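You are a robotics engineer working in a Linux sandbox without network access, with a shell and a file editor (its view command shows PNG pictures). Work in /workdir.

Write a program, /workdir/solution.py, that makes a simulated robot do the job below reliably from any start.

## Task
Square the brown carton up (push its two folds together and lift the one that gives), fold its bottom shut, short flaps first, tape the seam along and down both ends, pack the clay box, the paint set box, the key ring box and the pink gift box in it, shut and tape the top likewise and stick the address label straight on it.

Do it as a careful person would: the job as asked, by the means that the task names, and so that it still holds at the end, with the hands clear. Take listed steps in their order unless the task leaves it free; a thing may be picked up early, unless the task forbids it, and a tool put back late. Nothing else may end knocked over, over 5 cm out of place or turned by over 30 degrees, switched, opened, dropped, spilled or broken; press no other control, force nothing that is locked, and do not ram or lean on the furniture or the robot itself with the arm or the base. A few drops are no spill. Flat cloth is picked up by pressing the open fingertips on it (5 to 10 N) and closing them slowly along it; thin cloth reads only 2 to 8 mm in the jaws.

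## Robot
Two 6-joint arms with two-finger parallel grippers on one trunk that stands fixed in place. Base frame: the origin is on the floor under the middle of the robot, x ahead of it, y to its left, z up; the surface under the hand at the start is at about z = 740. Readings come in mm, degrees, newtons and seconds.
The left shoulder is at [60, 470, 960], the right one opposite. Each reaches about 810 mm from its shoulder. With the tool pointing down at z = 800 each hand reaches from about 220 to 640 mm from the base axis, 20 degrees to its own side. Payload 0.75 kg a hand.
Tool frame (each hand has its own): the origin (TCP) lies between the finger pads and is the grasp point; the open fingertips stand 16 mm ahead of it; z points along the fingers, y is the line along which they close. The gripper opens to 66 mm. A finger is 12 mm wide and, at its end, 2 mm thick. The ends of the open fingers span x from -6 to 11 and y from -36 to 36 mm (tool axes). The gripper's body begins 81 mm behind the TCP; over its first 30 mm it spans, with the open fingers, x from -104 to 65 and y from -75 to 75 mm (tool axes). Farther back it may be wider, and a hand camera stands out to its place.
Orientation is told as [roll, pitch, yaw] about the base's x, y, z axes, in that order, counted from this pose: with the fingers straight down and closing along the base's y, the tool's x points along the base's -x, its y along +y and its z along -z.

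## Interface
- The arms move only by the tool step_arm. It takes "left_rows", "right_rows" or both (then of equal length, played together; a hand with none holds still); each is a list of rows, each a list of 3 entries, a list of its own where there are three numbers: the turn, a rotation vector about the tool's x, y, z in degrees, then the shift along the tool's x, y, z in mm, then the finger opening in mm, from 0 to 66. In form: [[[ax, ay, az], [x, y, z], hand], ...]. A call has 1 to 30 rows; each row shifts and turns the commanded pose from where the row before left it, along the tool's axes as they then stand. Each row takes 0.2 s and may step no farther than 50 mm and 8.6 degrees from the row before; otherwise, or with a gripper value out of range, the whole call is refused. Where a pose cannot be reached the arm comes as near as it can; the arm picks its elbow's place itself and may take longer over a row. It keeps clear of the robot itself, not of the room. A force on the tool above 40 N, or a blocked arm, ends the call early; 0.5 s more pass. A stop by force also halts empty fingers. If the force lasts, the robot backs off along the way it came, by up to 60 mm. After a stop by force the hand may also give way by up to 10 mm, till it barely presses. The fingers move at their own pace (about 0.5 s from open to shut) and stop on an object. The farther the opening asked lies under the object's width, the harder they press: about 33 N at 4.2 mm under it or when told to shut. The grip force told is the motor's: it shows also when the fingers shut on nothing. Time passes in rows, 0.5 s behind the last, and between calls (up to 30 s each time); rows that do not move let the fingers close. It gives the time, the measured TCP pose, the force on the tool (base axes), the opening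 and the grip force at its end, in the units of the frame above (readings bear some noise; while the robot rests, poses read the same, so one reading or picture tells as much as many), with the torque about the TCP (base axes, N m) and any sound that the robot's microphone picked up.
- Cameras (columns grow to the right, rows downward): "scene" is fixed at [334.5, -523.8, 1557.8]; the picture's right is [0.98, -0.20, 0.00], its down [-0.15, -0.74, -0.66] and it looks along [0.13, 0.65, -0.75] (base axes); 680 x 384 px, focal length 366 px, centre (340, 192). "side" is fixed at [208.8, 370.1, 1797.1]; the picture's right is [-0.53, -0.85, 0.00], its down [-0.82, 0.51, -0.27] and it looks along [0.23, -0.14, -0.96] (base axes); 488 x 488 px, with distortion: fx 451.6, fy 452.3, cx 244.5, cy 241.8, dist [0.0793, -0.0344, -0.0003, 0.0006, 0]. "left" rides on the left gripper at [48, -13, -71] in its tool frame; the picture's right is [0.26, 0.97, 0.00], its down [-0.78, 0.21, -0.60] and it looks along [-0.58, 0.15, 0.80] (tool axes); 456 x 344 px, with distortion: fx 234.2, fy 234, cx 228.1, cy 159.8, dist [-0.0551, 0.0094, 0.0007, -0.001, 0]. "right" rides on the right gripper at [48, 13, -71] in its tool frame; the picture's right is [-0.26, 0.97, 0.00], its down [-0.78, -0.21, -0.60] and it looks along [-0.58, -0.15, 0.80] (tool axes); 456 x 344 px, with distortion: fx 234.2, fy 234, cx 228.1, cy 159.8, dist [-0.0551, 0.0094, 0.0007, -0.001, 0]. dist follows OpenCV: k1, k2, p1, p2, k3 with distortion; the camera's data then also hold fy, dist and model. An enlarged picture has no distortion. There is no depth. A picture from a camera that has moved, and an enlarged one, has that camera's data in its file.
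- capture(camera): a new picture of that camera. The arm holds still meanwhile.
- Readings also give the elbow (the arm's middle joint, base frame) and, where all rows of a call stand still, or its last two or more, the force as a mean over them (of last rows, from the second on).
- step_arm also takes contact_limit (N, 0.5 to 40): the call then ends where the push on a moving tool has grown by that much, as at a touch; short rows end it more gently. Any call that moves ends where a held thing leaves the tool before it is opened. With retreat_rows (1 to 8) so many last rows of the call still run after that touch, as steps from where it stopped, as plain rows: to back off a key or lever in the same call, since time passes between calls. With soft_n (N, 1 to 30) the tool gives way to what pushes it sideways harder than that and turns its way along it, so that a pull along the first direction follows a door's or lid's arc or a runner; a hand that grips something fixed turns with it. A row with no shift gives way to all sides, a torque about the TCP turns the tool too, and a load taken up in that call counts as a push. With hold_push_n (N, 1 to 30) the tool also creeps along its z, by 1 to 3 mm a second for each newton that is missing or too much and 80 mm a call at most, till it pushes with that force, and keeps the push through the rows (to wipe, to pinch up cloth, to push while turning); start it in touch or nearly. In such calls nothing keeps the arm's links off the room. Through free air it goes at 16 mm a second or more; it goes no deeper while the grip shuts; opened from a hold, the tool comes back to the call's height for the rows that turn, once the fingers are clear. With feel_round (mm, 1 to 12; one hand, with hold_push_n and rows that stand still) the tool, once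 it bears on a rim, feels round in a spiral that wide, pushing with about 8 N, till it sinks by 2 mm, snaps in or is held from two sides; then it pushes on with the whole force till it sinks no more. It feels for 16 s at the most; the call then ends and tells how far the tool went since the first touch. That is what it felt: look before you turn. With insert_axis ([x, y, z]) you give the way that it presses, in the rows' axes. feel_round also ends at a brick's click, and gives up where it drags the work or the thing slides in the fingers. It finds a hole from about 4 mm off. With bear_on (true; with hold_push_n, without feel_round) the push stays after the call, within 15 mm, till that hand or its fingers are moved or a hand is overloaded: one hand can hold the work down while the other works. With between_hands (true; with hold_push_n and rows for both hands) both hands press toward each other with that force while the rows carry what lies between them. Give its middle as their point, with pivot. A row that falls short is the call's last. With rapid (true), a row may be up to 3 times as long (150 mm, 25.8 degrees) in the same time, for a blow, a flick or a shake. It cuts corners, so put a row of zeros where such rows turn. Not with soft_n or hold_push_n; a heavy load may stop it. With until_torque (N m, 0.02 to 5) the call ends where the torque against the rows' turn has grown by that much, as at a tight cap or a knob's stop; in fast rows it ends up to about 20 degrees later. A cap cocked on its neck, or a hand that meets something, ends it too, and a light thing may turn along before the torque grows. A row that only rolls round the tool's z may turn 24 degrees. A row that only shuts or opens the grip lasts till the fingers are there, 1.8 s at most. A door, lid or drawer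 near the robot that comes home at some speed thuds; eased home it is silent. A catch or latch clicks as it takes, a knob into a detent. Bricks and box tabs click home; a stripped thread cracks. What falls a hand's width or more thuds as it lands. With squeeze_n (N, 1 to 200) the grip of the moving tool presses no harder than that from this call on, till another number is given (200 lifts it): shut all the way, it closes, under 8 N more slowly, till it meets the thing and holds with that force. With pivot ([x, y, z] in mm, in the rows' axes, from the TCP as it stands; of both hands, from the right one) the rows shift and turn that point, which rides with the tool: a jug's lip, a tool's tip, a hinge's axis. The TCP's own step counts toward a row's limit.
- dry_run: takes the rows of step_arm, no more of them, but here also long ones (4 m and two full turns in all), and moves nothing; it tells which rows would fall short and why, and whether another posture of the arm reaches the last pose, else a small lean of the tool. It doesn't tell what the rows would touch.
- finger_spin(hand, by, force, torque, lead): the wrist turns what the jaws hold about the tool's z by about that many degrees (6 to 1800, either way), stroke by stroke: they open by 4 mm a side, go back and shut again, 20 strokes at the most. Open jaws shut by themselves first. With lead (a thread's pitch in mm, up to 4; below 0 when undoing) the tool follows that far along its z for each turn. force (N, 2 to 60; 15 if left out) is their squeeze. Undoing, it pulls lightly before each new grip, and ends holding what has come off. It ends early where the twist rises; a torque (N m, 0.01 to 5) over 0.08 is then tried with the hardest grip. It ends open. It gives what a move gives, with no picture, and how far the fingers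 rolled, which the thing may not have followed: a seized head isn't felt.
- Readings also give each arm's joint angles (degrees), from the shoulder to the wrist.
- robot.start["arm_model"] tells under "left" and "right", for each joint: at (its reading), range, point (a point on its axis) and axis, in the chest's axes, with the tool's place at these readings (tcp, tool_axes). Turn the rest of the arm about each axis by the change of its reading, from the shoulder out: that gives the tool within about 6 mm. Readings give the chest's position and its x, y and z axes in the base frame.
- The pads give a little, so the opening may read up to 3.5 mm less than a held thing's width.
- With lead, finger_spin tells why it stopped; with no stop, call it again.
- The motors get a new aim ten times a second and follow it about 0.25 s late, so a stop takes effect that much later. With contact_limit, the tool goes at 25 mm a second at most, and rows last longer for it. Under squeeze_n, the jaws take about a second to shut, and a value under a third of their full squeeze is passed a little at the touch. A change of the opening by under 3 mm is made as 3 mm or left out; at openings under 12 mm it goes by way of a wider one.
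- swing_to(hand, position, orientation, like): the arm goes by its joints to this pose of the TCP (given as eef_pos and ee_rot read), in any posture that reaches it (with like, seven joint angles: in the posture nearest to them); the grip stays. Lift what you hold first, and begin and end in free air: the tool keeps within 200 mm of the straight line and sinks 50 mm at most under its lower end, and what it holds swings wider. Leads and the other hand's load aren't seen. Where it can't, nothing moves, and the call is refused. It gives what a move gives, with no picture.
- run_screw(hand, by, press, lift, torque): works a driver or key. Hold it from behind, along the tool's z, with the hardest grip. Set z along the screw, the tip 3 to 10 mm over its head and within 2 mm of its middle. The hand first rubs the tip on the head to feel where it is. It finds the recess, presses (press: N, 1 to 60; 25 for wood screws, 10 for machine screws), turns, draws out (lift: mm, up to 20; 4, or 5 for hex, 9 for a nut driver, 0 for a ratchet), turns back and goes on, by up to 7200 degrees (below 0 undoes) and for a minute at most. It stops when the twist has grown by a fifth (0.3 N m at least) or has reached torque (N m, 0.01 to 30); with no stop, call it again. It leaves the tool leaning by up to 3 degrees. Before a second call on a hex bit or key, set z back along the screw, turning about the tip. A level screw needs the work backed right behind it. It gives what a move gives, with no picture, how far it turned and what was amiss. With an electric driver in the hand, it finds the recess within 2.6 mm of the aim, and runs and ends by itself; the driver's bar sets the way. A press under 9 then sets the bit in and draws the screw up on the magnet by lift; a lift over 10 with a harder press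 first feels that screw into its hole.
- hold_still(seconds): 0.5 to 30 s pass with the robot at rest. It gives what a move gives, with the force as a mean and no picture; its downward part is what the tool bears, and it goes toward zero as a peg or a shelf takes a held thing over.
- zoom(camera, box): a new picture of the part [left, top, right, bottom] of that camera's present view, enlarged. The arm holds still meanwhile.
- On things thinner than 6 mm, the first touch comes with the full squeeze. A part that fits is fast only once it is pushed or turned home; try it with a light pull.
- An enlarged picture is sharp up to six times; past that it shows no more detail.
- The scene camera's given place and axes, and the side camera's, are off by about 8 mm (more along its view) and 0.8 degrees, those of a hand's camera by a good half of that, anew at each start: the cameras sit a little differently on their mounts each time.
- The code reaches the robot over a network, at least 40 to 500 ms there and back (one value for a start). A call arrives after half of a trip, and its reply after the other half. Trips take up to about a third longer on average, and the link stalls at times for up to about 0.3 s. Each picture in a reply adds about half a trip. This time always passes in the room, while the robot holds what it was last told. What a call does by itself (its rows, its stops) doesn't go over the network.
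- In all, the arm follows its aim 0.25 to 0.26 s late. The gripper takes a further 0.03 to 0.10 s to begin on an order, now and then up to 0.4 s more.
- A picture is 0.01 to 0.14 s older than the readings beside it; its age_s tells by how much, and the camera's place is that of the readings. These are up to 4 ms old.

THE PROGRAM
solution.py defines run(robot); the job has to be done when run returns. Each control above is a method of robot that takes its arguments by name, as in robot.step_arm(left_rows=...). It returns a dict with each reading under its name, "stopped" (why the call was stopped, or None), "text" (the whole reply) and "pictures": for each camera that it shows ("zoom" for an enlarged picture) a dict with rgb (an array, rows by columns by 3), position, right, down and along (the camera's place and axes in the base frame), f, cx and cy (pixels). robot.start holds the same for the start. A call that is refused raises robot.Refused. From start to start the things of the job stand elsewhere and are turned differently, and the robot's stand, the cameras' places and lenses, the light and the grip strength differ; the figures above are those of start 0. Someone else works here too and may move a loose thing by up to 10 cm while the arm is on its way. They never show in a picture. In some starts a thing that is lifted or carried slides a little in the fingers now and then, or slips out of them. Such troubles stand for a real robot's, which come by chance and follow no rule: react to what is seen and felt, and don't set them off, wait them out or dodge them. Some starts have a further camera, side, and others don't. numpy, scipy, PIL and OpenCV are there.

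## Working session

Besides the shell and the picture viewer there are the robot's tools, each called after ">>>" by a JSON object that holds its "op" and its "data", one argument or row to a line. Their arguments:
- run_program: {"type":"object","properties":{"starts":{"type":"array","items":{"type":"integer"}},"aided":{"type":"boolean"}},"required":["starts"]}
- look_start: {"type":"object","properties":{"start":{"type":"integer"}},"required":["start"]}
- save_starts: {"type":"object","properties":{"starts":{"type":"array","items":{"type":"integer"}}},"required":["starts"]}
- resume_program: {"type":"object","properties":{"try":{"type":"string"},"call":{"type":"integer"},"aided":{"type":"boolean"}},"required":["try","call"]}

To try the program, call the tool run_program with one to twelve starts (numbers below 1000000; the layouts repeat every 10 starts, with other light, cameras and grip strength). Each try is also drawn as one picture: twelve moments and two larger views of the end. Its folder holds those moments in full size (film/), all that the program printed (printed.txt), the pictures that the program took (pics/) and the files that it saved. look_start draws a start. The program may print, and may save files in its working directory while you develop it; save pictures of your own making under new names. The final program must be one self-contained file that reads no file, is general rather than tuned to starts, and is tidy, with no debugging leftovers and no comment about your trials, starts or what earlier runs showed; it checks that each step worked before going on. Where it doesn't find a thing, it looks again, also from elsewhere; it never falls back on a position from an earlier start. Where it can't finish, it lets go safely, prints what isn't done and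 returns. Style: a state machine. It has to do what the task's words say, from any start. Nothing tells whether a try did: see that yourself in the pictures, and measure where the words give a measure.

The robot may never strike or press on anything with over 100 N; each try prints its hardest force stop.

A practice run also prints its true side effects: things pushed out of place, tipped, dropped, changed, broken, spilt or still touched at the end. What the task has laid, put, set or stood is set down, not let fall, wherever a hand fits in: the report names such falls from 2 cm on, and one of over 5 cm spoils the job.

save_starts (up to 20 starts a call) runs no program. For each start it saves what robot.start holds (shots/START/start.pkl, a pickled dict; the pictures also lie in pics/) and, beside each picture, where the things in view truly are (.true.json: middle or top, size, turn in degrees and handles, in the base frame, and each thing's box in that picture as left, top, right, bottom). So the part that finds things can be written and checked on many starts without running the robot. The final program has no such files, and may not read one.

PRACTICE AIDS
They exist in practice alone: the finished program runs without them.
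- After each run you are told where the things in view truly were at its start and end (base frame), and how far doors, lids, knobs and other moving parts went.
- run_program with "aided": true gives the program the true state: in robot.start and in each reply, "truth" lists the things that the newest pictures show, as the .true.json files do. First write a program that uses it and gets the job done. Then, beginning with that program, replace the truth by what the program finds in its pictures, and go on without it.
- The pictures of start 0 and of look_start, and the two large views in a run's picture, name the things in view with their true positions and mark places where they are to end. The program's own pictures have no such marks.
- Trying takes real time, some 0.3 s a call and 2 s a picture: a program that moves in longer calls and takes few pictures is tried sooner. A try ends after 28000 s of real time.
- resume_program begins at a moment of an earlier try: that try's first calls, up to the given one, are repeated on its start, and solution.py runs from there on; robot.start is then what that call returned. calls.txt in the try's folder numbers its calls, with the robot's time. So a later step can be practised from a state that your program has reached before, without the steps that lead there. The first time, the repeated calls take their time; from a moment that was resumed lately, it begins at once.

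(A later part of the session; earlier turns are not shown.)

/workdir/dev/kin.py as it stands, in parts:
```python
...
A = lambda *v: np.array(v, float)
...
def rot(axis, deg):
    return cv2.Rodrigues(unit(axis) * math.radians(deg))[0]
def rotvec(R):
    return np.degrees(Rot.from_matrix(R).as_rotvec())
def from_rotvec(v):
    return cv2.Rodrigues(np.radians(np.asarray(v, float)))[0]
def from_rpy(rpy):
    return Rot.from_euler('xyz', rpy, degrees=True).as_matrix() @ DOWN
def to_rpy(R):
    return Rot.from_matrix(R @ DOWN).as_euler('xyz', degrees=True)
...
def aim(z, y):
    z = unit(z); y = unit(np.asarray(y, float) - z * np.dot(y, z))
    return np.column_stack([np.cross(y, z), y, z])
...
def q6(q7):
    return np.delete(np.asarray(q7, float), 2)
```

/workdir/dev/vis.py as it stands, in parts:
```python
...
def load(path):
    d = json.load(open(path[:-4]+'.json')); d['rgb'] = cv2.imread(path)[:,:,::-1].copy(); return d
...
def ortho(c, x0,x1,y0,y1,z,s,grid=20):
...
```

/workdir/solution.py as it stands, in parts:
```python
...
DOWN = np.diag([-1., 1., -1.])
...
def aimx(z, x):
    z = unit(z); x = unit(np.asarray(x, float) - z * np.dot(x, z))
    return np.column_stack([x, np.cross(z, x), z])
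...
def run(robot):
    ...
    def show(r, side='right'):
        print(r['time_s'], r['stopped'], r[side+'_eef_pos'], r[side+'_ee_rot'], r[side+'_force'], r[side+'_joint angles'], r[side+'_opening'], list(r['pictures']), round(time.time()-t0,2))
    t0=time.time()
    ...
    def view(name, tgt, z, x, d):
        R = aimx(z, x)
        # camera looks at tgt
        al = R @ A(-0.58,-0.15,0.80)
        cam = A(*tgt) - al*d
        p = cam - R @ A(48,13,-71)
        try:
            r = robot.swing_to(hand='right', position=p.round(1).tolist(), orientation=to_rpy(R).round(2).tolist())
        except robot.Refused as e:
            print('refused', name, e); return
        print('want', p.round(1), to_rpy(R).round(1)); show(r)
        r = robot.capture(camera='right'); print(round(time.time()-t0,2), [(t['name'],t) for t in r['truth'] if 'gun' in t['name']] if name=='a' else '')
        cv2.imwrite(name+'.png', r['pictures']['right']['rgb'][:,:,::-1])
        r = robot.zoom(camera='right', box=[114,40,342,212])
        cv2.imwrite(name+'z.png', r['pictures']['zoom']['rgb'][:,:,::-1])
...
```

View /workdir/pics/m.png

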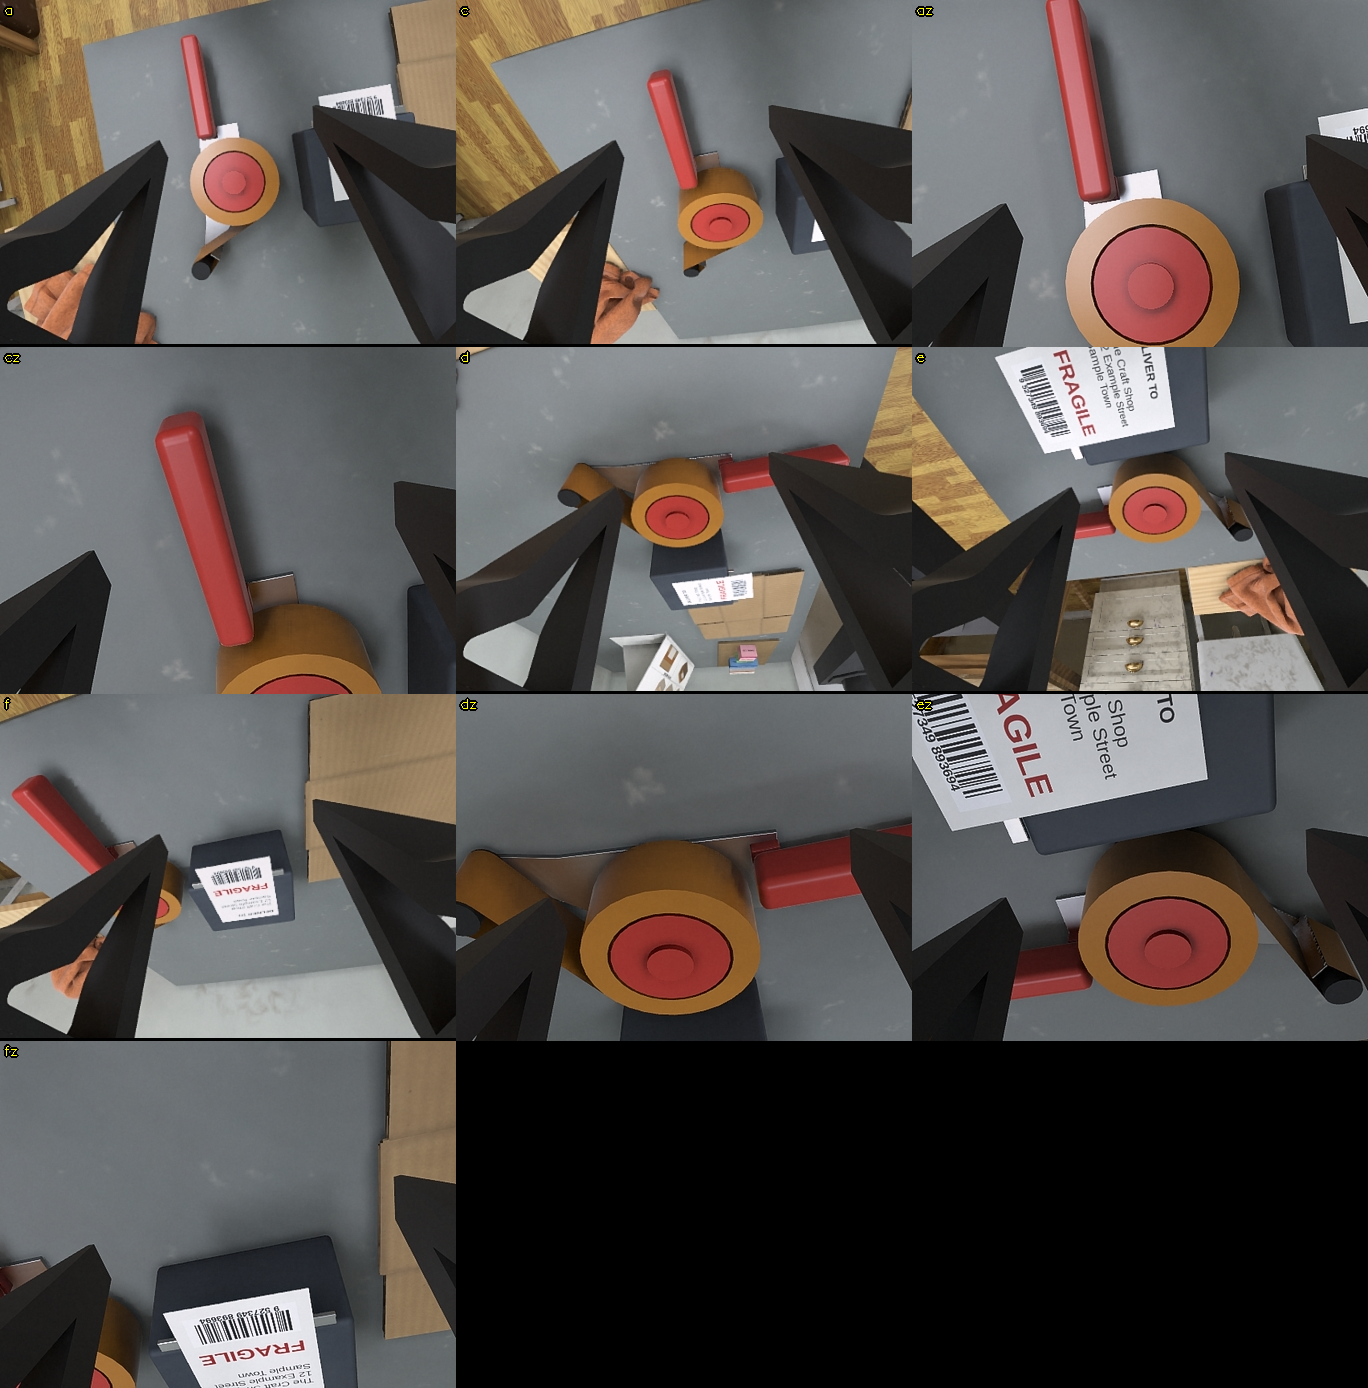

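```bash
cd /workdir/dev; python3 -c "
from vis import *
a=ortho(load('../runs/005_start1/pics/002_right.png'),290,630,-490,-320,795,2)
b=ortho(load('../runs/003_start8/pics/001_zoom.png'),240,580,-490,-320,795,2)
c=ortho(load('../runs/003_start8/pics/002_zoom.png'),460,596,-480,-402,793,5,10)
d=ortho(load('../runs/002_start4/pics/005_zoom.png'),510,646,-480,-402,793,5,10)
cv2.imwrite('../pics/m.png',np.vstack([np.hstack([a,b]),np.hstack([c,d])]))"
```

```text
(no output)
```

View /workdir/pics/m.png

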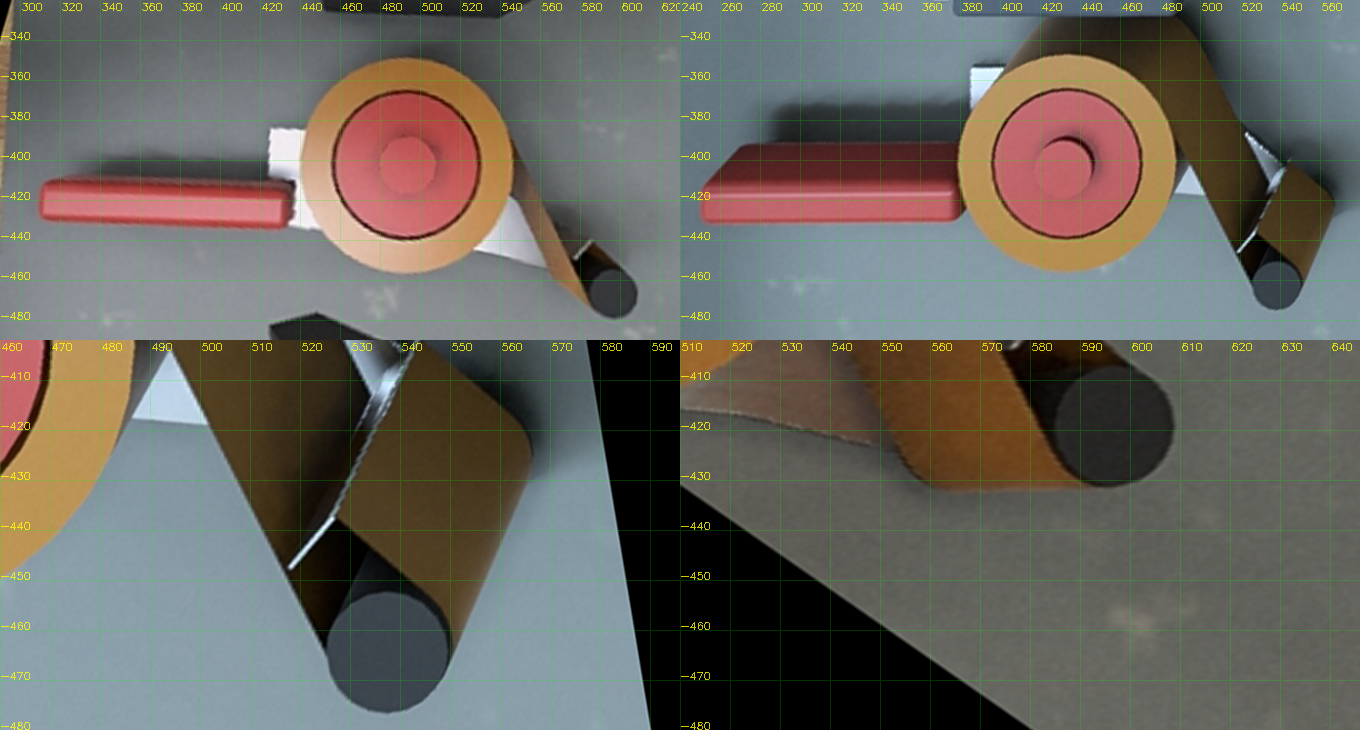

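```bash
cd /workdir/dev
cat > base.py <<'EOF'
import pickle, os, json, sys
SIDES = ('left', 'right')
np.set_printoptions(precision=1, suppress=True, linewidth=200)
class Rig:
    def __init__(s, robot):
        s.robot = robot; s.r = robot.start; s.n = 0
        s.cmd = {h: (A(*s.r[h+'_eef_pos']), from_rpy(s.r[h+'_ee_rot'])) for h in SIDES}
        s.jaw = {h: 66. for h in SIDES}
        s.truth = {t['name']: t for t in s.r.get('truth', [])}
        s.f = open('log.txt', 'a'); s.k = 0; s.data = []
    def save(s, name):
        d = {k: v for k, v in s.__dict__.items() if k not in ('robot', 'f', 'data')}
        pickle.dump(d, open(f'ck_{name}.pkl', 'wb')); s.log('CKPT', name, s.n); print('CKPT', name, s.n)
    def load(s, run, name):
        import glob
        s.__dict__.update(pickle.load(open(glob.glob(f'/workdir/runs/{run}_*/ck_{name}.pkl')[0], 'rb'))); s.k = 0
    def log(s, *a):
        print(*a, file=s.f, flush=True)
    def call(s, name, **kw):
        s.n += 1
        r = getattr(s.robot, name)(**kw)
        if 'time_s' in r:
            s.r = r
            if r['stopped']: s.log('  STOPPED', s.n, r['stopped'])
            for k in r:
                if 'sound' in k or 'hear' in k: s.log('  SOUND', s.n, r[k])
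        if r.get('pictures'):
            for t in r.get('truth', []): s.truth[t['name']] = t
            s.seen = [t['name'] for t in r.get('truth', [])]
        return r
    def pose(s, h): return A(*s.r[h+'_eef_pos']), from_rpy(s.r[h+'_ee_rot'])
    def force(s, h): return A(*s.r[h+'_force'])
    def q(s, h): return q6(s.r[h+'_joint angles'])
    def rep(s, tag, *hs):
        for h in hs or SIDES:
            p, R = s.pose(h)
            s.log(f'{s.n} {tag} {h[0]} p', p, 'lag', s.cmd[h][0]-p, rotvec(s.cmd[h][1]@R.T), 'F', s.force(h), 'o', s.r[h+'_opening'])
    def play(s, paths, **kw):
        """paths: hand -> list of (p, R, jaw), one a row"""
        n = max(len(v) for v in paths.values())
        for i in range(0, n, 30):
            rows = {}
            for h, path in paths.items():
                rows[h+'_rows'] = []
                for j in range(i, min(n, i+30)):
                    p, R, o = path[min(j, len(path)-1)]; p0, R0 = s.cmd[h]
                    rows[h+'_rows'].append([rotvec(R0.T@R).round(4).tolist(), (R0.T@(p-p0)).round(3).tolist(), float(o)])
                    s.cmd[h] = (p, R); s.jaw[h] = o
            r = s.call('step_arm', **rows, **kw)
            s.data.append((s.n, dict(s.cmd), {k: v for k, v in r.items() if k not in ('text', 'truth')}))
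            if r['stopped']:
                s.log(r['text'][:300])
                for h in paths: s.cmd[h] = s.pose(h)
                return False
        return True
    def line(s, h, pts, step=20, turn=6, n=None):
        out = []; p0, R0 = s.cmd[h]; o = s.jaw[h]
        for w in pts:
            p = p0 if w[0] is None else np.asarray(w[0], float)
            R = R0 if len(w) < 2 or w[1] is None else w[1]
            o = o if len(w) < 3 else w[2]
            v = rotvec(R@R0.T)
            m = n or max(1, math.ceil(max(np.linalg.norm(p-p0)/step, np.linalg.norm(v)/turn)))
            out += [(p0+(p-p0)*k/m, from_rotvec(v*k/m)@R0, o) for k in range(1, m+1)]
            p0, R0 = p, R
        return out
    def move(s, h, *pts, step=20, turn=6, **kw):
        return s.play({h: s.line(h, pts, step, turn)}, **kw)
    def move2(s, l, r, step=20, turn=6, **kw):
        return s.play({'left': s.line('left', l, step, turn), 'right': s.line('right', r, step, turn)}, **kw)
    def grip(s, h, o, **kw):
        return s.play({h: [s.cmd[h]+(o,)]*2}, **kw)
    def swing(s, h, p, R, like=None):
        kw = {} if like is None else {'like': np.insert(like, 2, 0).round(1).tolist()}
        s.call('swing_to', hand=h, position=np.round(p, 2).tolist(), orientation=to_rpy(R).round(3).tolist(), **kw)
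        s.cmd[h] = (np.asarray(p, float), R)
    def settle(s, goals, tol=1.5, n=4):
        for _ in range(n):
            paths = {}
            for h, (p, R) in goals.items():
                pm, Rm = s.pose(h); e = p-pm; v = rotvec(R@Rm.T)
                if np.linalg.norm(e) > tol or np.linalg.norm(v) > 1.2:
                    paths[h] = s.line(h, [(s.cmd[h][0]+e, from_rotvec(v)@s.cmd[h][1])])
            if not paths: return
            s.play(paths)
    def goto(s, h, p, R, **kw):
        s.move(h, (p, R), **kw); s.settle({h: (p, R)})
    def snap(s, name, at=None, size=400, cam='scene'):
        if at is None:
            r = s.call('capture', camera=cam); im = r['pictures'][cam]['rgb']
        else:
            c = s.cams[cam]; v = np.array([c['right'], c['down'], c['along']]) @ (np.asarray(at)-c['position'])
            u = A(c['cx'], c['cy'])+c['f']*v[:2]/v[2]; d = c['f']*size/2/v[2]
            H, W = c['rgb'].shape[:2]
            r = s.call('zoom', camera=cam, box=[int(max(0, u[0]-d)), int(max(0, u[1]-d)), int(min(W, u[0]+d)), int(min(H, u[1]+d))])
            im = r['pictures']['zoom']['rgb']
            if cam == 'scene': im = im[:, 84:596]
        s.k += 1
        cv2.imwrite(f's{s.k:03d}_{name}.jpg', im[:, :, ::-1])
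        return r
    def tr(s, *keys):
        for nm in s.seen:
            if any(k in nm for k in keys):
                t = s.truth[nm]
                s.log('    T', nm.replace('brown ', ''), {k: v for k, v in t.items() if k not in ('name', 'box', 'moves', 'shut_open', 'size')})
    def ang(s):
        c = s.truth['brown carton']
        s.log('    T', c['centre'], 'yaw', c['yaw'], 'tilt', c['tilt'], ' '.join(''.join(w[0] for w in n.split()[2:]).replace('b', 'B', 1 if 'back' in n else 0)+'=%d' % s.truth[n]['now'] for n in sorted(s.seen) if 'now' in s.truth[n] and 'carton' in n))
def begin(robot, run=None, name=None):
    g = Rig(robot)
    if run: g.load(run, name)
    else: g.cams = {k: v for k, v in robot.start['pictures'].items()}
    return g
EOF
cat > t2.py <<'EOF'
def run(robot):
    g = begin(robot)
    print(os.getcwd(), os.listdir('/workdir')[:5])
    t = g.truth['red tape gun']; G = rot(Z, t['yaw']); O = A(*t['centre']) - G@A(-141.5, 50.5, 0)
    h = 'right'
    beta = 35
    Rg = aim((math.sin(math.radians(beta)), 0, -math.cos(math.radians(beta))), Y)
    pg = A(-198, 33.5, -2)
    R = G@Rg; p = O+G@pg
    g.swing(h, p-R[:,2]*90, R); g.rep('above', h)
    g.move(h, (p-R[:,2]*40, R, 50)); g.settle({h: (p-R[:,2]*40, R)}); g.rep('pre', h)
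    g.snap('pre', cam='right')
    g.move(h, (g.cmd[h][0]+R[:,2]*40,), step=8); g.settle({h: (p, R)}); g.rep('at', h)
    g.snap('at', cam='right'); g.snap('at', p, 350); g.snap('at', p, 350, 'side')
    g.grip(h, 0); g.rep('grip', h); g.log(g.r['text'])
    g.snap('grip', cam='right'); g.tr('gun')
    g.save('grip')
    for dz in (30, 40, 100):
        g.move(h, (g.cmd[h][0]+Z*dz,), step=8); g.rep('lift', h); g.log(g.r['right_wrist_torque'])
        g.snap('lift', cam='right'); g.tr('gun')
    g.snap('lift', g.pose(h)[0], 450); g.snap('lift', g.pose(h)[0], 450, 'side'); g.tr('gun')
    g.save('lift')
EOF
cat > b.sh <<'EOF'
#!/bin/bash
cd /workdir/dev; cat kin.py base.py "$@" > ../solution.py
EOF
cat > l.sh <<'EOF'
#!/bin/bash
d=$(ls -d /workdir/runs/* | sort -V | tail -1); [ -n "$RUN" ] && d=$(ls -d /workdir/runs/${RUN}_*); cat $d/log.txt | cut -c1-${W:-260}
EOF
chmod +x b.sh l.sh; ./b.sh t2.py
```

```text
(no output)
```

>>> {"op": "run_program", "data": {
  "starts": [1],
  "aided": true
}}

```text
start 1: the program ran to its end; ended at 19 s after 21 calls; force stops 0; side effects: none; picture: runs/006_start1/film.png
truly, at the start (base frame, mm): brown carton middle [430.0, 100.0, 742.0], turned -90.0 degrees; clay box middle [463.0, 557.0, 765.0], turned -4.0 degrees; brown carton inside top [385.0, 100.0, 818.0], turned -90.0 degrees; paint set box middle [453.0, 478.0, 763.0], turned -11.0 degrees; key ring box middle [443.0, 399.0, 761.0], turned -1.0 degrees; pink gift box middle [433.0, 319.0, 767.0], turned -14.0 degrees; address label middle [469.0, -250.0, 815.0], turned -90.0 degrees; red tape gun middle [455.0, -405.0, 769.0], turned 0.0 degrees; order ware board middle [443.0, 439.0, 744.0], turned -7.0 degrees; orange t-shirt middle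 [694.0, -658.0, 772.0], its own corners (two of the hem, then the upper outer ends) [[690.0, -579.0, 741.0], [698.0, -651.0, 741.0], [596.0, -707.0, 741.0], [771.0, -603.0, 741.0]], the middle of its top edge [672.0, -742.0, 745.0], 21% lying open; label feeder middle [495.0, -250.0, 777.0], turned -90.0 degrees; door lever middle [89.0, 671.0, 1021.0], turned to -0.0 degrees (shut 0.0, open 40.0); carton leaflet middle [755.0, 350.0, 873.0], turned -90.0 degrees; brown carton left wall middle [430.0, 135.0, 748.0], turned to 2.0 degrees (shut 90.0, open 0.0); brown carton left bottom flap middle [345.0, 135.0, 748.0], turned to 0.0 degrees (shut 90.0, open 0.0); brown carton left top flap middle [515.0, 135.0, 748.0], turned to 0.0 degrees (shut 90.0, open 0.0)
truly, at the end (base frame, mm): brown carton middle [430.0, 100.0, 742.0], turned -90.0 degrees; clay box middle [463.0, 557.0, 765.0], turned -4.0 degrees; brown carton inside top [385.0, 100.0, 818.0], turned -90.0 degrees; paint set box middle [453.0, 478.0, 763.0], turned -11.0 degrees; key ring box middle [443.0, 399.0, 761.0], turned -1.0 degrees; pink gift box middle [433.0, 319.0, 767.0], turned -14.0 degrees; address label middle [469.0, -250.0, 815.0], turned -90.0 degrees; red tape gun middle [425.0, -453.0, 769.0], turned 17.0 degrees; label feeder middle [495.0, -250.0, 777.0], turned -90.0 degrees; order ware board middle [443.0, 439.0, 744.0], turned -7.0 degrees; orange t-shirt middle [694.0, -658.0, 772.0], its own corners (two of the hem, then the upper outer ends) [[690.0, -579.0, 741.0], [698.0, -651.0, 741.0], [596.0, -707.0, 741.0], [771.0, -603.0, 741.0]], the middle of its top edge [672.0, -742.0, 745.0], 21% lying open; door lever middle [89.0, 671.0, 1021.0], turned to -0.0 degrees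 (shut 0.0, open 40.0); brown carton back wall middle [430.0, -50.0, 751.0], turned to 178.0 degrees (shut 90.0, open 0.0); brown carton back bottom flap middle [341.0, -50.0, 751.0], turned to 0.0 degrees (shut 90.0, open 0.0); carton leaflet middle [755.0, 350.0, 873.0], turned -90.0 degrees; brown carton left wall middle [430.0, 135.0, 748.0], turned to 2.0 degrees (shut 90.0, open 0.0)
truly, parts that move: door lever turns from 0 (shut) to 40 (open) degrees: -0 at the start, -0 to -0 on the way, -0 at the end; brown carton left wall turns from 90 (shut) to 0 (open) degrees: 2 at the start, 2 to 2 on the way, 2 at the end; brown carton left bottom flap turns from 90 (shut) to 0 (open) degrees: 0 at the start, 0 to 0 on the way, 0 at the end; brown carton left top flap turns from 90 (shut) to 0 (open) degrees: 0 at the start, 0 to 0 on the way, 0 at the end; brown carton back bottom flap turns from 90 (shut) to 0 (open) degrees: 0 at the start, 0 to 0 on the way, 0 at the end; brown carton back wall turns from 90 (shut) to 0 (open) degrees: 178 at the start, 178 to 178 on the way, 178 at the end; brown carton back top flap turns from 90 (shut) to 0 (open) degrees: 0 at the start, 0 to 0 on the way, 0 at the end; brown carton right wall turns from 90 (shut) to 0 (open) degrees: 2 at the start, 2 to 2 on the way, 2 at the end
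/workdir/runs/006_start1 ['NOTES.md', 'shots', 'solution.py', 'dev', 'pics']
CKPT grip 13
CKPT lift 21
```

```bash
cd /workdir/dev; ./l.sh | grep -v '^left_'; python3 mos.py 4 340 's0*'
```

```text
1 above r p [ 345.1 -421.7  836.1] lag [ 1.8 -0.3  4.6] [-0.2 -0.8 -0. ] F [ 7.1  1.4 -1.9] o 66.1
5 pre r p [ 375.8 -422.2  798.8] lag [-0.1  1.1  2.3] [ 0.1 -0.4  0.1] F [ 2.1  0.1 -2.1] o 50.1
8 at r p [ 399.2 -422.   767.3] lag [ 5.5 -0.8  2.3] [ 0.2 -0.8 -0. ] F [-4.  -0.6  4.1] o 50.1
12 grip r p [ 400.  -421.4  767.5] lag [ 4.7 -1.4  2.1] [ 0.2 -0.7 -0.2] F [-4.8  0.   4.3] o 22.1
time_s: 11.4
right_eef_pos: [400.0, -421.4, 767.5]
right_ee_rot: [-0.1, -35.3, 0.0]
right_force: [-4.8, 0.0, 4.3]
right_mean force: [-5.0, -0.25, 3.62]
right_wrist_torque: [0.01, -0.26, -0.08]
right_opening: 22.1
right_grip_force: 20.0
right_joint angles: [12.3, 19.9, 0.0, 146.3, 19.5, -21.9, -8.1]
right_elbow: [213.9, -435.8, 1221.8]
right joints allow a turn about the tool's z of: [180.0, -170.0]
chest position: [-0.0, -0.1, 960.0]
chest axes: [[1.0, 0.0, 0.0], [0.0, 1.0, 0.0], [0.0, 0.0, 1.0]]
    T red tape gun {'centre': [455.0, -410.0, 769.0], 'yaw': 2.0, 'tilt': 0, 'foot_top_z': [740.0, 798.0], 'handles': [[362.0, -431.0, 769.0]]}
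CKPT grip 13
14 lift r p [ 398.7 -421.8  789.2] lag [ 6.  -1.  10.4] [ 0.7 -1.8 -0.5] F [  5.6   2.3 -12.5] o 21.8
[-0.19, -0.1, 0.05]
    T red tape gun {'centre': [455.0, -412.0, 783.0], 'yaw': 0.0, 'tilt': 7, 'foot_top_z': [735.0, 832.0], 'handles': [[362.0, -429.0, 795.0]]}
16 lift r p [ 394.7 -424.8  823.7] lag [10.   2.  15.9] [ 0.8 -2.6 -0.6] F [ 1.8  2.6 -7.2] o 21.8
[-0.28, 0.12, -0.09]
    T red tape gun {'centre': [449.0, -416.0, 816.0], 'yaw': 0.0, 'tilt': 8, 'foot_top_z': [764.0, 867.0], 'handles': [[357.0, -433.0, 829.0]]}
  STOPPED 18 stopped in row 6 (right hand): the held thing left the tool; the commanded pose is now the measured one
time_s: 17.9
right_eef_pos: [398
18 lift r p [ 398.3 -425.1  874.2] lag [0. 0. 0.] [0. 0. 0.] F [-0.6 -0.1  1.5] o 0.0
[0.06, -0.03, -0.03]
    T red tape gun {'centre': [425.0, -453.0, 769.0], 'yaw': 17.0, 'tilt': 0, 'foot_top_z': [740.0, 798.0], 'handles': [[341.0, -498.0, 769.0]]}
    T red tape gun {'centre': [425.0, -453.0, 769.0], 'yaw': 17.0, 'tilt': 0, 'foot_top_z': [740.0, 798.0], 'handles': [[341.0, -498.0, 769.0]]}
CKPT lift 21
/workdir/runs/006_start1 10 (936, 1360, 3)
```

View /workdir/pics/m.png

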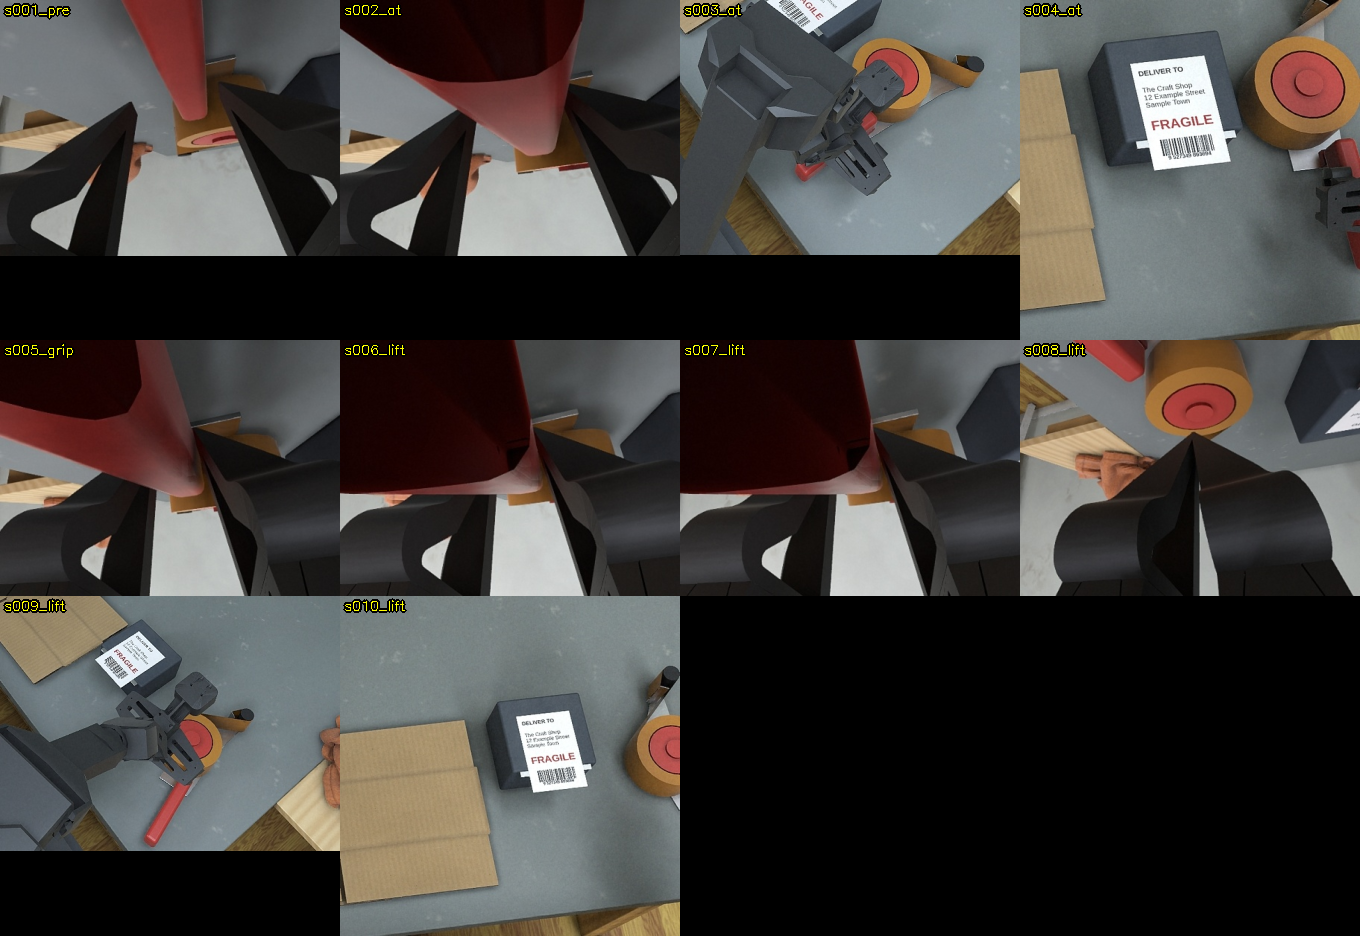

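```bash
cd /workdir/dev; cat > t2.py <<'EOF'
def run(robot):
    g = begin(robot)
    h = 'right'
    g.snap('0'); 
    t = g.truth['red tape gun']; home = (A(*t['centre']), t['yaw'])
    for beta, gx, gz in [(0,-190,-9),(20,-195,-8),(-20,-200,-8),(45,-197,-8)]:
        t = g.truth['red tape gun']; G = rot(Z, t['yaw']); O = A(*t['centre']) - G@A(-141.5, 50.5, 0)
        Rg = aim((math.sin(math.radians(beta)), 0, -math.cos(math.radians(beta))), Y)
        pg = A(gx, 33.5, gz)
        R = G@Rg; p = O+G@pg+A(0,7,0)
        g.log('== beta', beta)
        g.swing(h, p-R[:,2]*90, R)
        g.move(h, (p-R[:,2]*50, R, 56)); g.settle({h: (p-R[:,2]*50, R)}, n=2)
        g.move(h, (g.cmd[h][0]+R[:,2]*50,), step=8); g.settle({h: (p, R)}, n=2); g.rep('at', h)
        g.grip(h, 0); g.log(g.r['right_grip_force'], g.r['right_opening'])
        g.snap('grip%d'%beta, cam='right'); g.tr('gun')
        c0 = g.cmd[h][0].copy(); ok=True
        for dz in (40, 40):
            ok = g.move(h, (g.cmd[h][0]+Z*dz,), step=5); g.rep('lift', h); g.log(g.r['right_wrist_torque'])
            if not ok: break
            g.snap('lift', cam='right'); g.tr('gun')
        if ok:
            g.call('hold_still', seconds=4)
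            g.snap('lift', g.pose(h)[0], 400); g.tr('gun')
            g.move(h, (c0,), step=5)
        g.grip(h, 60)
        g.move(h, (g.cmd[h][0]-R[:,2]*100,))
        g.snap('end', cam='right'); g.tr('gun')
EOF
./b.sh t2.py
```

```text
(no output)
```

>>> {"op": "run_program", "data": {
  "starts": [4],
  "aided": true
}}

```text
start 4: the program ran to its end; ended at 126 s after 71 calls; force stops 3, the hardest at 47 N; side effects: ca gun was pushed out of place; picture: runs/007_start4/film.png
truly, at the start (base frame, mm): brown carton middle [430.0, 100.0, 742.0], turned -90.0 degrees; clay box middle [341.0, 411.0, 765.0], turned 111.0 degrees; brown carton inside top [385.0, 100.0, 818.0], turned -90.0 degrees; paint set box middle [417.0, 436.0, 763.0], turned 104.0 degrees; key ring box middle [493.0, 461.0, 761.0], turned 114.0 degrees; pink gift box middle [568.0, 487.0, 767.0], turned 101.0 degrees; address label middle [469.0, -250.0, 815.0], turned -90.0 degrees; red tape gun middle [454.0, -405.0, 769.0], turned 0.0 degrees; orange t-shirt middle [694.0, -658.0, 772.0], its own corners (two of the hem, then the upper outer ends) [[689.0, -579.0, 741.0], [698.0, -651.0, 741.0], [596.0, -708.0, 741.0], [771.0, -604.0, 741.0]], the middle of its top edge [672.0, -742.0, 745.0], 21% lying open; brown carton left bottom flap middle [345.0, 135.0, 748.0], turned to 0.0 degrees (shut 90.0, open 0.0); brown carton left wall middle [430.0, 135.0, 748.0], turned to 2.0 degrees (shut 90.0, open 0.0); brown carton front bottom flap middle [341.0, 100.0, 742.0], turned to 0.0 degrees (shut 90.0, open 0.0); label feeder middle [495.0, -250.0, 777.0], turned -90.0 degrees; order ware board middle [456.0, 444.0, 744.0], turned 108.0 degrees; brown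 carton left top flap middle [515.0, 135.0, 748.0], turned to 0.0 degrees (shut 90.0, open 0.0); brown carton front top flap middle [519.0, 100.0, 742.0], turned to 0.0 degrees (shut 90.0, open 0.0)
truly, at the end (base frame, mm): brown carton middle [430.0, 100.0, 742.0], turned -90.0 degrees; clay box middle [341.0, 411.0, 765.0], turned 111.0 degrees; brown carton inside top [385.0, 100.0, 818.0], turned -90.0 degrees; paint set box middle [417.0, 436.0, 763.0], turned 104.0 degrees; key ring box middle [493.0, 461.0, 761.0], turned 114.0 degrees; pink gift box middle [568.0, 487.0, 767.0], turned 101.0 degrees; address label middle [469.0, -250.0, 815.0], turned -90.0 degrees; label feeder middle [495.0, -250.0, 777.0], turned -90.0 degrees; red tape gun middle [532.0, -379.0, 769.0], turned 11.0 degrees; brown carton right wall middle [430.0, -85.0, 744.0], turned to 2.0 degrees (shut 90.0, open 0.0); brown carton back bottom flap middle [341.0, -50.0, 751.0], turned to 0.0 degrees (shut 90.0, open 0.0); brown carton left bottom flap middle [345.0, 135.0, 748.0], turned to 0.0 degrees (shut 90.0, open 0.0); brown carton back wall middle [430.0, -50.0, 751.0], turned to 178.0 degrees (shut 90.0, open 0.0); brown carton right top flap middle [515.0, -85.0, 744.0], turned to -0.0 degrees (shut 90.0, open 0.0); brown carton left wall middle [430.0, 135.0, 748.0], turned to 2.0 degrees (shut 90.0, open 0.0); brown carton front bottom flap middle [341.0, 100.0, 742.0], turned to 0.0 degrees (shut 90.0, open 0.0)
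truly, parts that move: brown carton left bottom flap turns from 90 (shut) to 0 (open) degrees: 0 at the start, 0 to 0 on the way, 0 at the end; brown carton left wall turns from 90 (shut) to 0 (open) degrees: 2 at the start, 2 to 2 on the way, 2 at the end; brown carton front bottom flap turns from 90 (shut) to 0 (open) degrees: 0 at the start, 0 to 0 on the way, 0 at the end; brown carton left top flap turns from 90 (shut) to 0 (open) degrees: 0 at the start, 0 to 0 on the way, 0 at the end; brown carton front top flap turns from 90 (shut) to 0 (open) degrees: 0 at the start, 0 to 0 on the way, 0 at the end; brown carton back wall turns from 90 (shut) to 0 (open) degrees: 178 at the start, 178 to 178 on the way, 178 at the end; brown carton back bottom flap turns from 90 (shut) to 0 (open) degrees: 0 at the start, 0 to 0 on the way, 0 at the end; brown carton back top flap turns from 90 (shut) to 0 (open) degrees: 0 at the start, 0 to 0 on the way, 0 at the end
```

```bash
cd /workdir/dev; ./l.sh | grep -v '^left_'; python3 mos.py 5 272 's0*'
```

```text
== beta 0
7 at r p [ 405.7 -414.4  759.3] lag [ 1.5 -0.4  2. ] [-0.2 -0.5 -0.2] F [2.1 0.7 3. ] o 56.0
32.5 22.3
    T red tape gun {'centre': [455.0, -399.0, 769.0], 'yaw': -2.0, 'tilt': 0, 'foot_top_z': [740.0, 798.0], 'handles': [[361.0, -413.0, 769.0]]}
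10 lift r p [ 398.3 -417.2  787.9] lag [ 8.9  2.4 13.4] [ 0.3 -2.2  0.1] F [  1.4   0.6 -10.7] o 21.7
[-0.09, -0.08, 0.02]
    T red tape gun {'centre': [448.0, -397.0, 788.0], 'yaw': 1.0, 'tilt': 11, 'foot_top_z': [729.0, 847.0], 'handles': [[357.0, -416.0, 805.0]]}
12 lift r p [ 396.9 -417.3  826.5] lag [10.3  2.5 14.8] [ 0.4 -2.4 -0. ] F [  1.2  -0.6 -10.5] o 21.6
[-0.08, -0.11, 0.03]
    T red tape gun {'centre': [447.0, -397.0, 815.0], 'yaw': 1.0, 'tilt': 23, 'foot_top_z': [724.0, 905.0], 'handles': [[361.0, -416.0, 851.0]]}
    T red tape gun {'centre': [448.0, -397.0, 816.0], 'yaw': 1.0, 'tilt': 23, 'foot_top_z': [724.0, 907.0], 'handles': [[363.0, -416.0, 853.0]]}
    T red tape gun {'centre': [454.0, -397.0, 769.0], 'yaw': 1.0, 'tilt': 0, 'foot_top_z': [740.0, 798.0], 'handles': [[361.0, -416.0, 769.0]]}
== beta 20
24 at r p [ 401.6 -409.   760.7] lag [5.1 2.1 2.8] [ 0.2 -1.2 -0. ] F [-5.5 -0.4  5.1] o 55.7
32.5 22.2
    T red tape gun {'centre': [456.0, -387.0, 769.0], 'yaw': 0.0, 'tilt': 0, 'foot_top_z': [740.0, 798.0], 'handles': [[362.0, -403.0, 769.0]]}
27 lift r p [ 398.7 -409.5  793. ] lag [ 8.   2.6 10.5] [ 0.5 -2.1 -0.3] F [  6.8   0.  -10.5] o 21.6
[-0.02, -0.07, 0.03]
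    T red tape gun {'centre': [451.0, -383.0, 790.0], 'yaw': 3.0, 'tilt': 11, 'foot_top_z': [731.0, 850.0], 'handles': [[361.0, -406.0, 808.0]]}
29 lift r p [ 395.1 -410.3  828.8] lag [11.6  3.4 14.7] [ 0.8 -2.9  0.1] F [  1.3   0.4 -13.3] o 21.6
[-0.06, 0.08, 0.09]
    T red tape gun {'centre': [448.0, -386.0, 820.0], 'yaw': 3.0, 'tilt': 17, 'foot_top_z': [744.0, 897.0], 'handles': [[360.0, -408.0, 849.0]]}
    T red tape gun {'centre': [450.0, -386.0, 822.0], 'yaw': 3.0, 'tilt': 17, 'foot_top_z': [747.0, 898.0], 'handles': [[362.0, -407.0, 850.0]]}
    T red tape gun {'centre': [456.0, -382.0, 769.0], 'yaw': 3.0, 'tilt': 0, 'foot_top_z': [740.0, 798.0], 'handles': [[363.0, -404.0, 769.0]]}
== beta -20
41 at r p [ 397.8 -394.6  759.3] lag [1.2 1.3 3.4] [ 0.3 -0.4  0.1] F [ 2.  -0.4  1.8] o 55.7
32.7 22.2
    T red tape gun {'centre': [456.0, -378.0, 769.0], 'yaw': 1.0, 'tilt': 0, 'foot_top_z': [740.0, 798.0], 'handles': [[363.0, -397.0, 769.0]]}
44 lift r p [ 391.4 -397.7  788.1] lag [ 7.6  4.4 14.6] [ 0.8 -2.1  0.8] F [  7.1   0.6 -10.6] o 21.7
[-0.08, -0.14, -0.16]
    T red tape gun {'centre': [451.0, -377.0, 787.0], 'yaw': 3.0, 'tilt': 10, 'foot_top_z': [730.0, 844.0], 'handles': [[360.0, -400.0, 802.0]]}
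46 lift r p [ 390.4 -398.3  828.2] lag [ 8.6  5.  14.5] [ 1.  -2.5  0.8] F [  2.2   0.2 -10.2] o 21.7
[-0.16, -0.03, -0.02]
    T red tape gun {'centre': [449.0, -378.0, 811.0], 'yaw': 3.0, 'tilt': 23, 'foot_top_z': [720.0, 903.0], 'handles': [[363.0, -399.0, 847.0]]}
    T red tape gun {'centre': [449.0, -378.0, 812.0], 'yaw': 3.0, 'tilt': 23, 'foot_top_z': [720.0, 905.0], 'handles': [[364.0, -399.0, 849.0]]}
    T red tape gun {'centre': [455.0, -378.0, 769.0], 'yaw': 3.0, 'tilt': 0, 'foot_top_z': [740.0, 798.0], 'handles': [[363.0, -401.0, 769.0]]}
== beta 45
  STOPPED 57 stopped in row 5 (right hand): the force on the tool passed its limit at 40 N (the readings are from after the stop); the commanded pose is now the measured one
time_s: 100.5
right_eef_pos: [
  STOPPED 58 stopped in row 2 (right hand): the force on the tool passed its limit at 46 N (the readings are from after the stop); the commanded pose is now the measured one
time_s: 101.9
right_eef_pos: [
  STOPPED 59 stopped in row 2 (right hand): the force on the tool passed its limit at 47 N (the readings are from after the stop); the commanded pose is now the measured one
time_s: 103.4
right_eef_pos: [4
59 at r p [ 415.9 -385.4  794.5] lag [0. 0. 0.] [0. 0. 0.] F [ 4.5  0.7 -4.3] o 55.7
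25.7 0.0
    T red tape gun {'centre': [531.0, -372.0, 771.0], 'yaw': -2.0, 'tilt': 4, 'foot_top_z': [733.0, 810.0], 'handles': [[437.0, -386.0, 765.0]]}
62 lift r p [ 412.8 -385.7  830.8] lag [3.1 0.3 3.7] [-0.3 -0.8  0.1] F [ 4.4  3.1 -8.3] o 0.0
[-0.02, -0.2, 0.03]
    T red tape gun {'centre': [532.0, -372.0, 769.0], 'yaw': -1.0, 'tilt': 0, 'foot_top_z': [740.0, 798.0], 'handles': [[438.0, -387.0, 769.0]]}
64 lift r p [ 409.6 -387.5  867. ] lag [6.3 2.1 7.5] [-0.  -1.3 -0. ] F [-1.3  0.8 -7.9] o 0.0
[-0.06, -0.27, 0.0]
    T red tape gun {'centre': [532.0, -372.0, 769.0], 'yaw': -1.0, 'tilt': 0, 'foot_top_z': [740.0, 798.0], 'handles': [[438.0, -387.0, 769.0]]}
    T red tape gun {'centre': [532.0, -372.0, 769.0], 'yaw': -1.0, 'tilt': 0, 'foot_top_z': [740.0, 798.0], 'handles': [[438.0, -387.0, 769.0]]}
    T red tape gun {'centre': [532.0, -379.0, 769.0], 'yaw': 11.0, 'tilt': 0, 'foot_top_z': [740.0, 798.0], 'handles': [[443.0, -415.0, 769.0]]}
/workdir/runs/007_start4 21 (1025, 1360, 3)
```

View /workdir/pics/m.png

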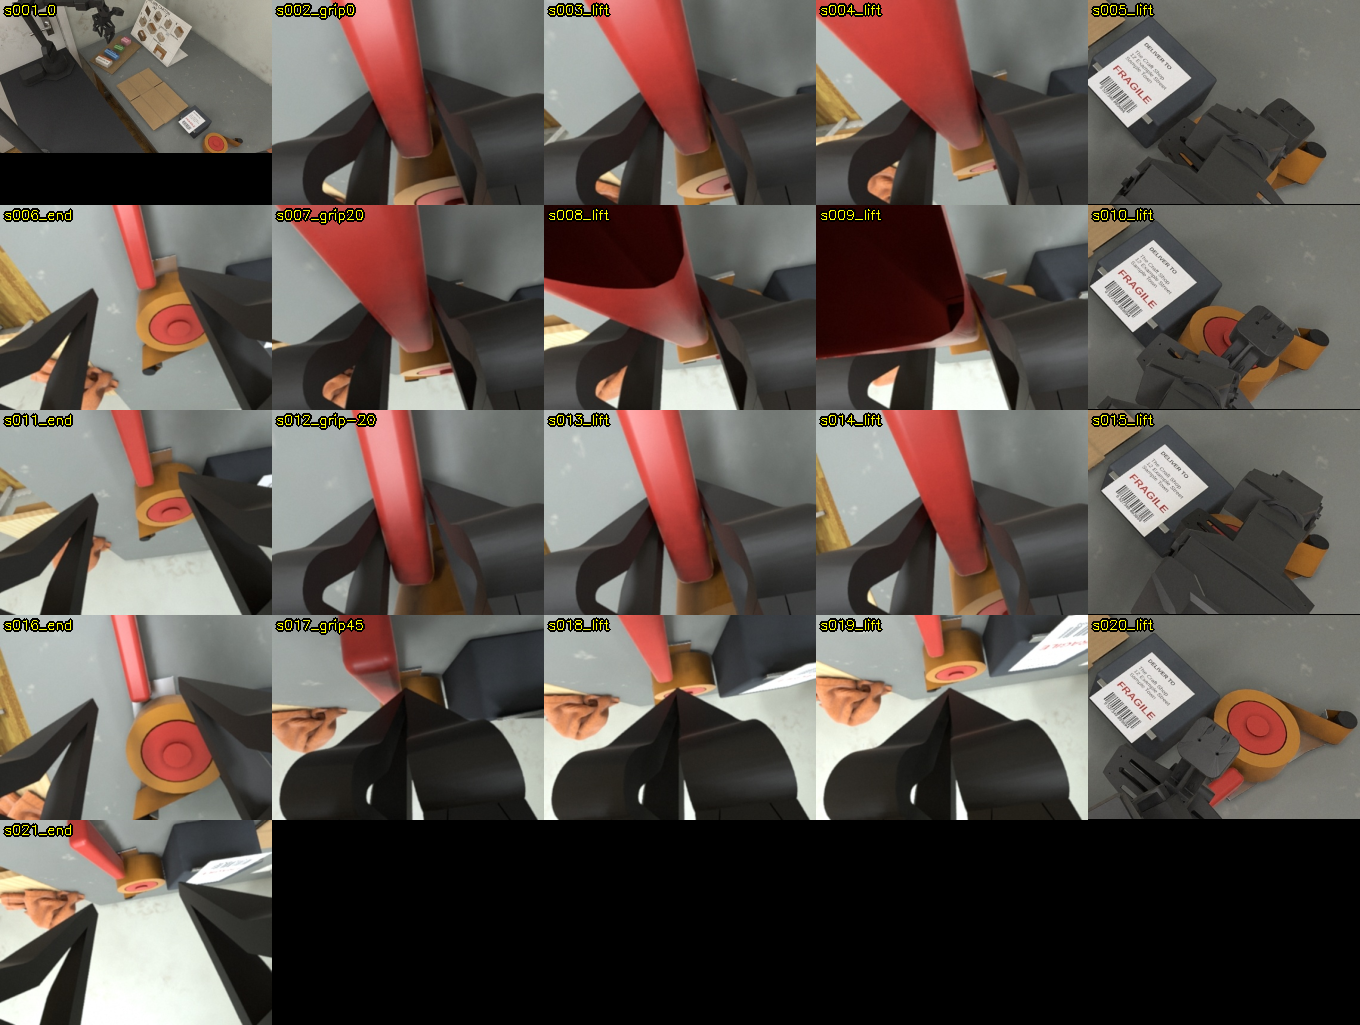

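```bash
cd /workdir/dev
cat > gun.py <<'EOF'
def gun_state(g, h='right'):
    """gun pose in the tool frame from truth, taking gy = tool y"""
    t = g.truth['red tape gun']; p, R = g.pose(h)
    v = R.T@(A(*t['centre'])-A(*t['handles'][0]))
    beta = 90-math.degrees(math.atan2(-v[0], v[2]))
    inpl = math.degrees(math.atan2(v[1], math.hypot(v[0], v[2])))-10.25
    Gt = rot(Y, -(90-beta))@aimx(-X, Z)
    Ot = R.T@(A(*t['centre'])-p) - Gt@A(-141.5, 50.5, 0)
    g.log('    gun beta %.1f inplane %.1f' % (beta, inpl), 'tcp in gun', -Gt.T@Ot, 'open', g.r[h+'_opening'], 'torque', g.r[h+'_wrist_torque'], 'truth', t['centre'], t['handles'][0], t['tilt'])
    return Ot, Gt
def pick_gun(g, gx=-255, gz=-5, h='right'):
    t = g.truth['red tape gun']; G = rot(Z, t['yaw']); O = A(*t['centre']) - G@A(-141.5, 50.5, 0)
    R = G@DOWN; p = O+G@A(gx, 33.5, gz)
    g.swing(h, p+Z*90, R)
    g.move(h, (p, R), step=10); g.settle({h: (p, R)}, n=2); g.rep('at', h)
    g.grip(h, 0); g.log(g.r['right_grip_force'], g.r['right_opening'])
    g.snap('grip', cam='right'); gun_state(g)
    c = O+G@A(12, 33.5, -29); p0 = g.cmd[h][0]
    g.move(h, *[(c+rot(G[:,1], a)@(p0-c),) for a in range(5, 51, 5)], step=12)
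    g.snap('arc', cam='right'); gun_state(g)
    g.move(h, (g.cmd[h][0]+Z*130,), step=10)
    g.snap('up', cam='right'); return gun_state(g)
EOF
cat > t3.py <<'EOF'
def run(robot):
    g = begin(robot); h = 'right'
    pick_gun(g)
    g.snap('up', g.pose(h)[0]-Z*100, 500)
    g.save('up')
    p, R = g.cmd[h]
    for ax, a in [(Y, 25), (Y, 0), (Y,-20), (Y,0), (X, 45), (X, 70), (X, 0), (X,-40), (X,0)]:
        g.move(h, (p, rot(ax, a)@R), turn=3); g.rep('tilt %s %d' % (ax, a), h)
        g.snap('t', cam='right'); gun_state(g)
EOF
./b.sh gun.py t3.py
```

```text
(no output)
```

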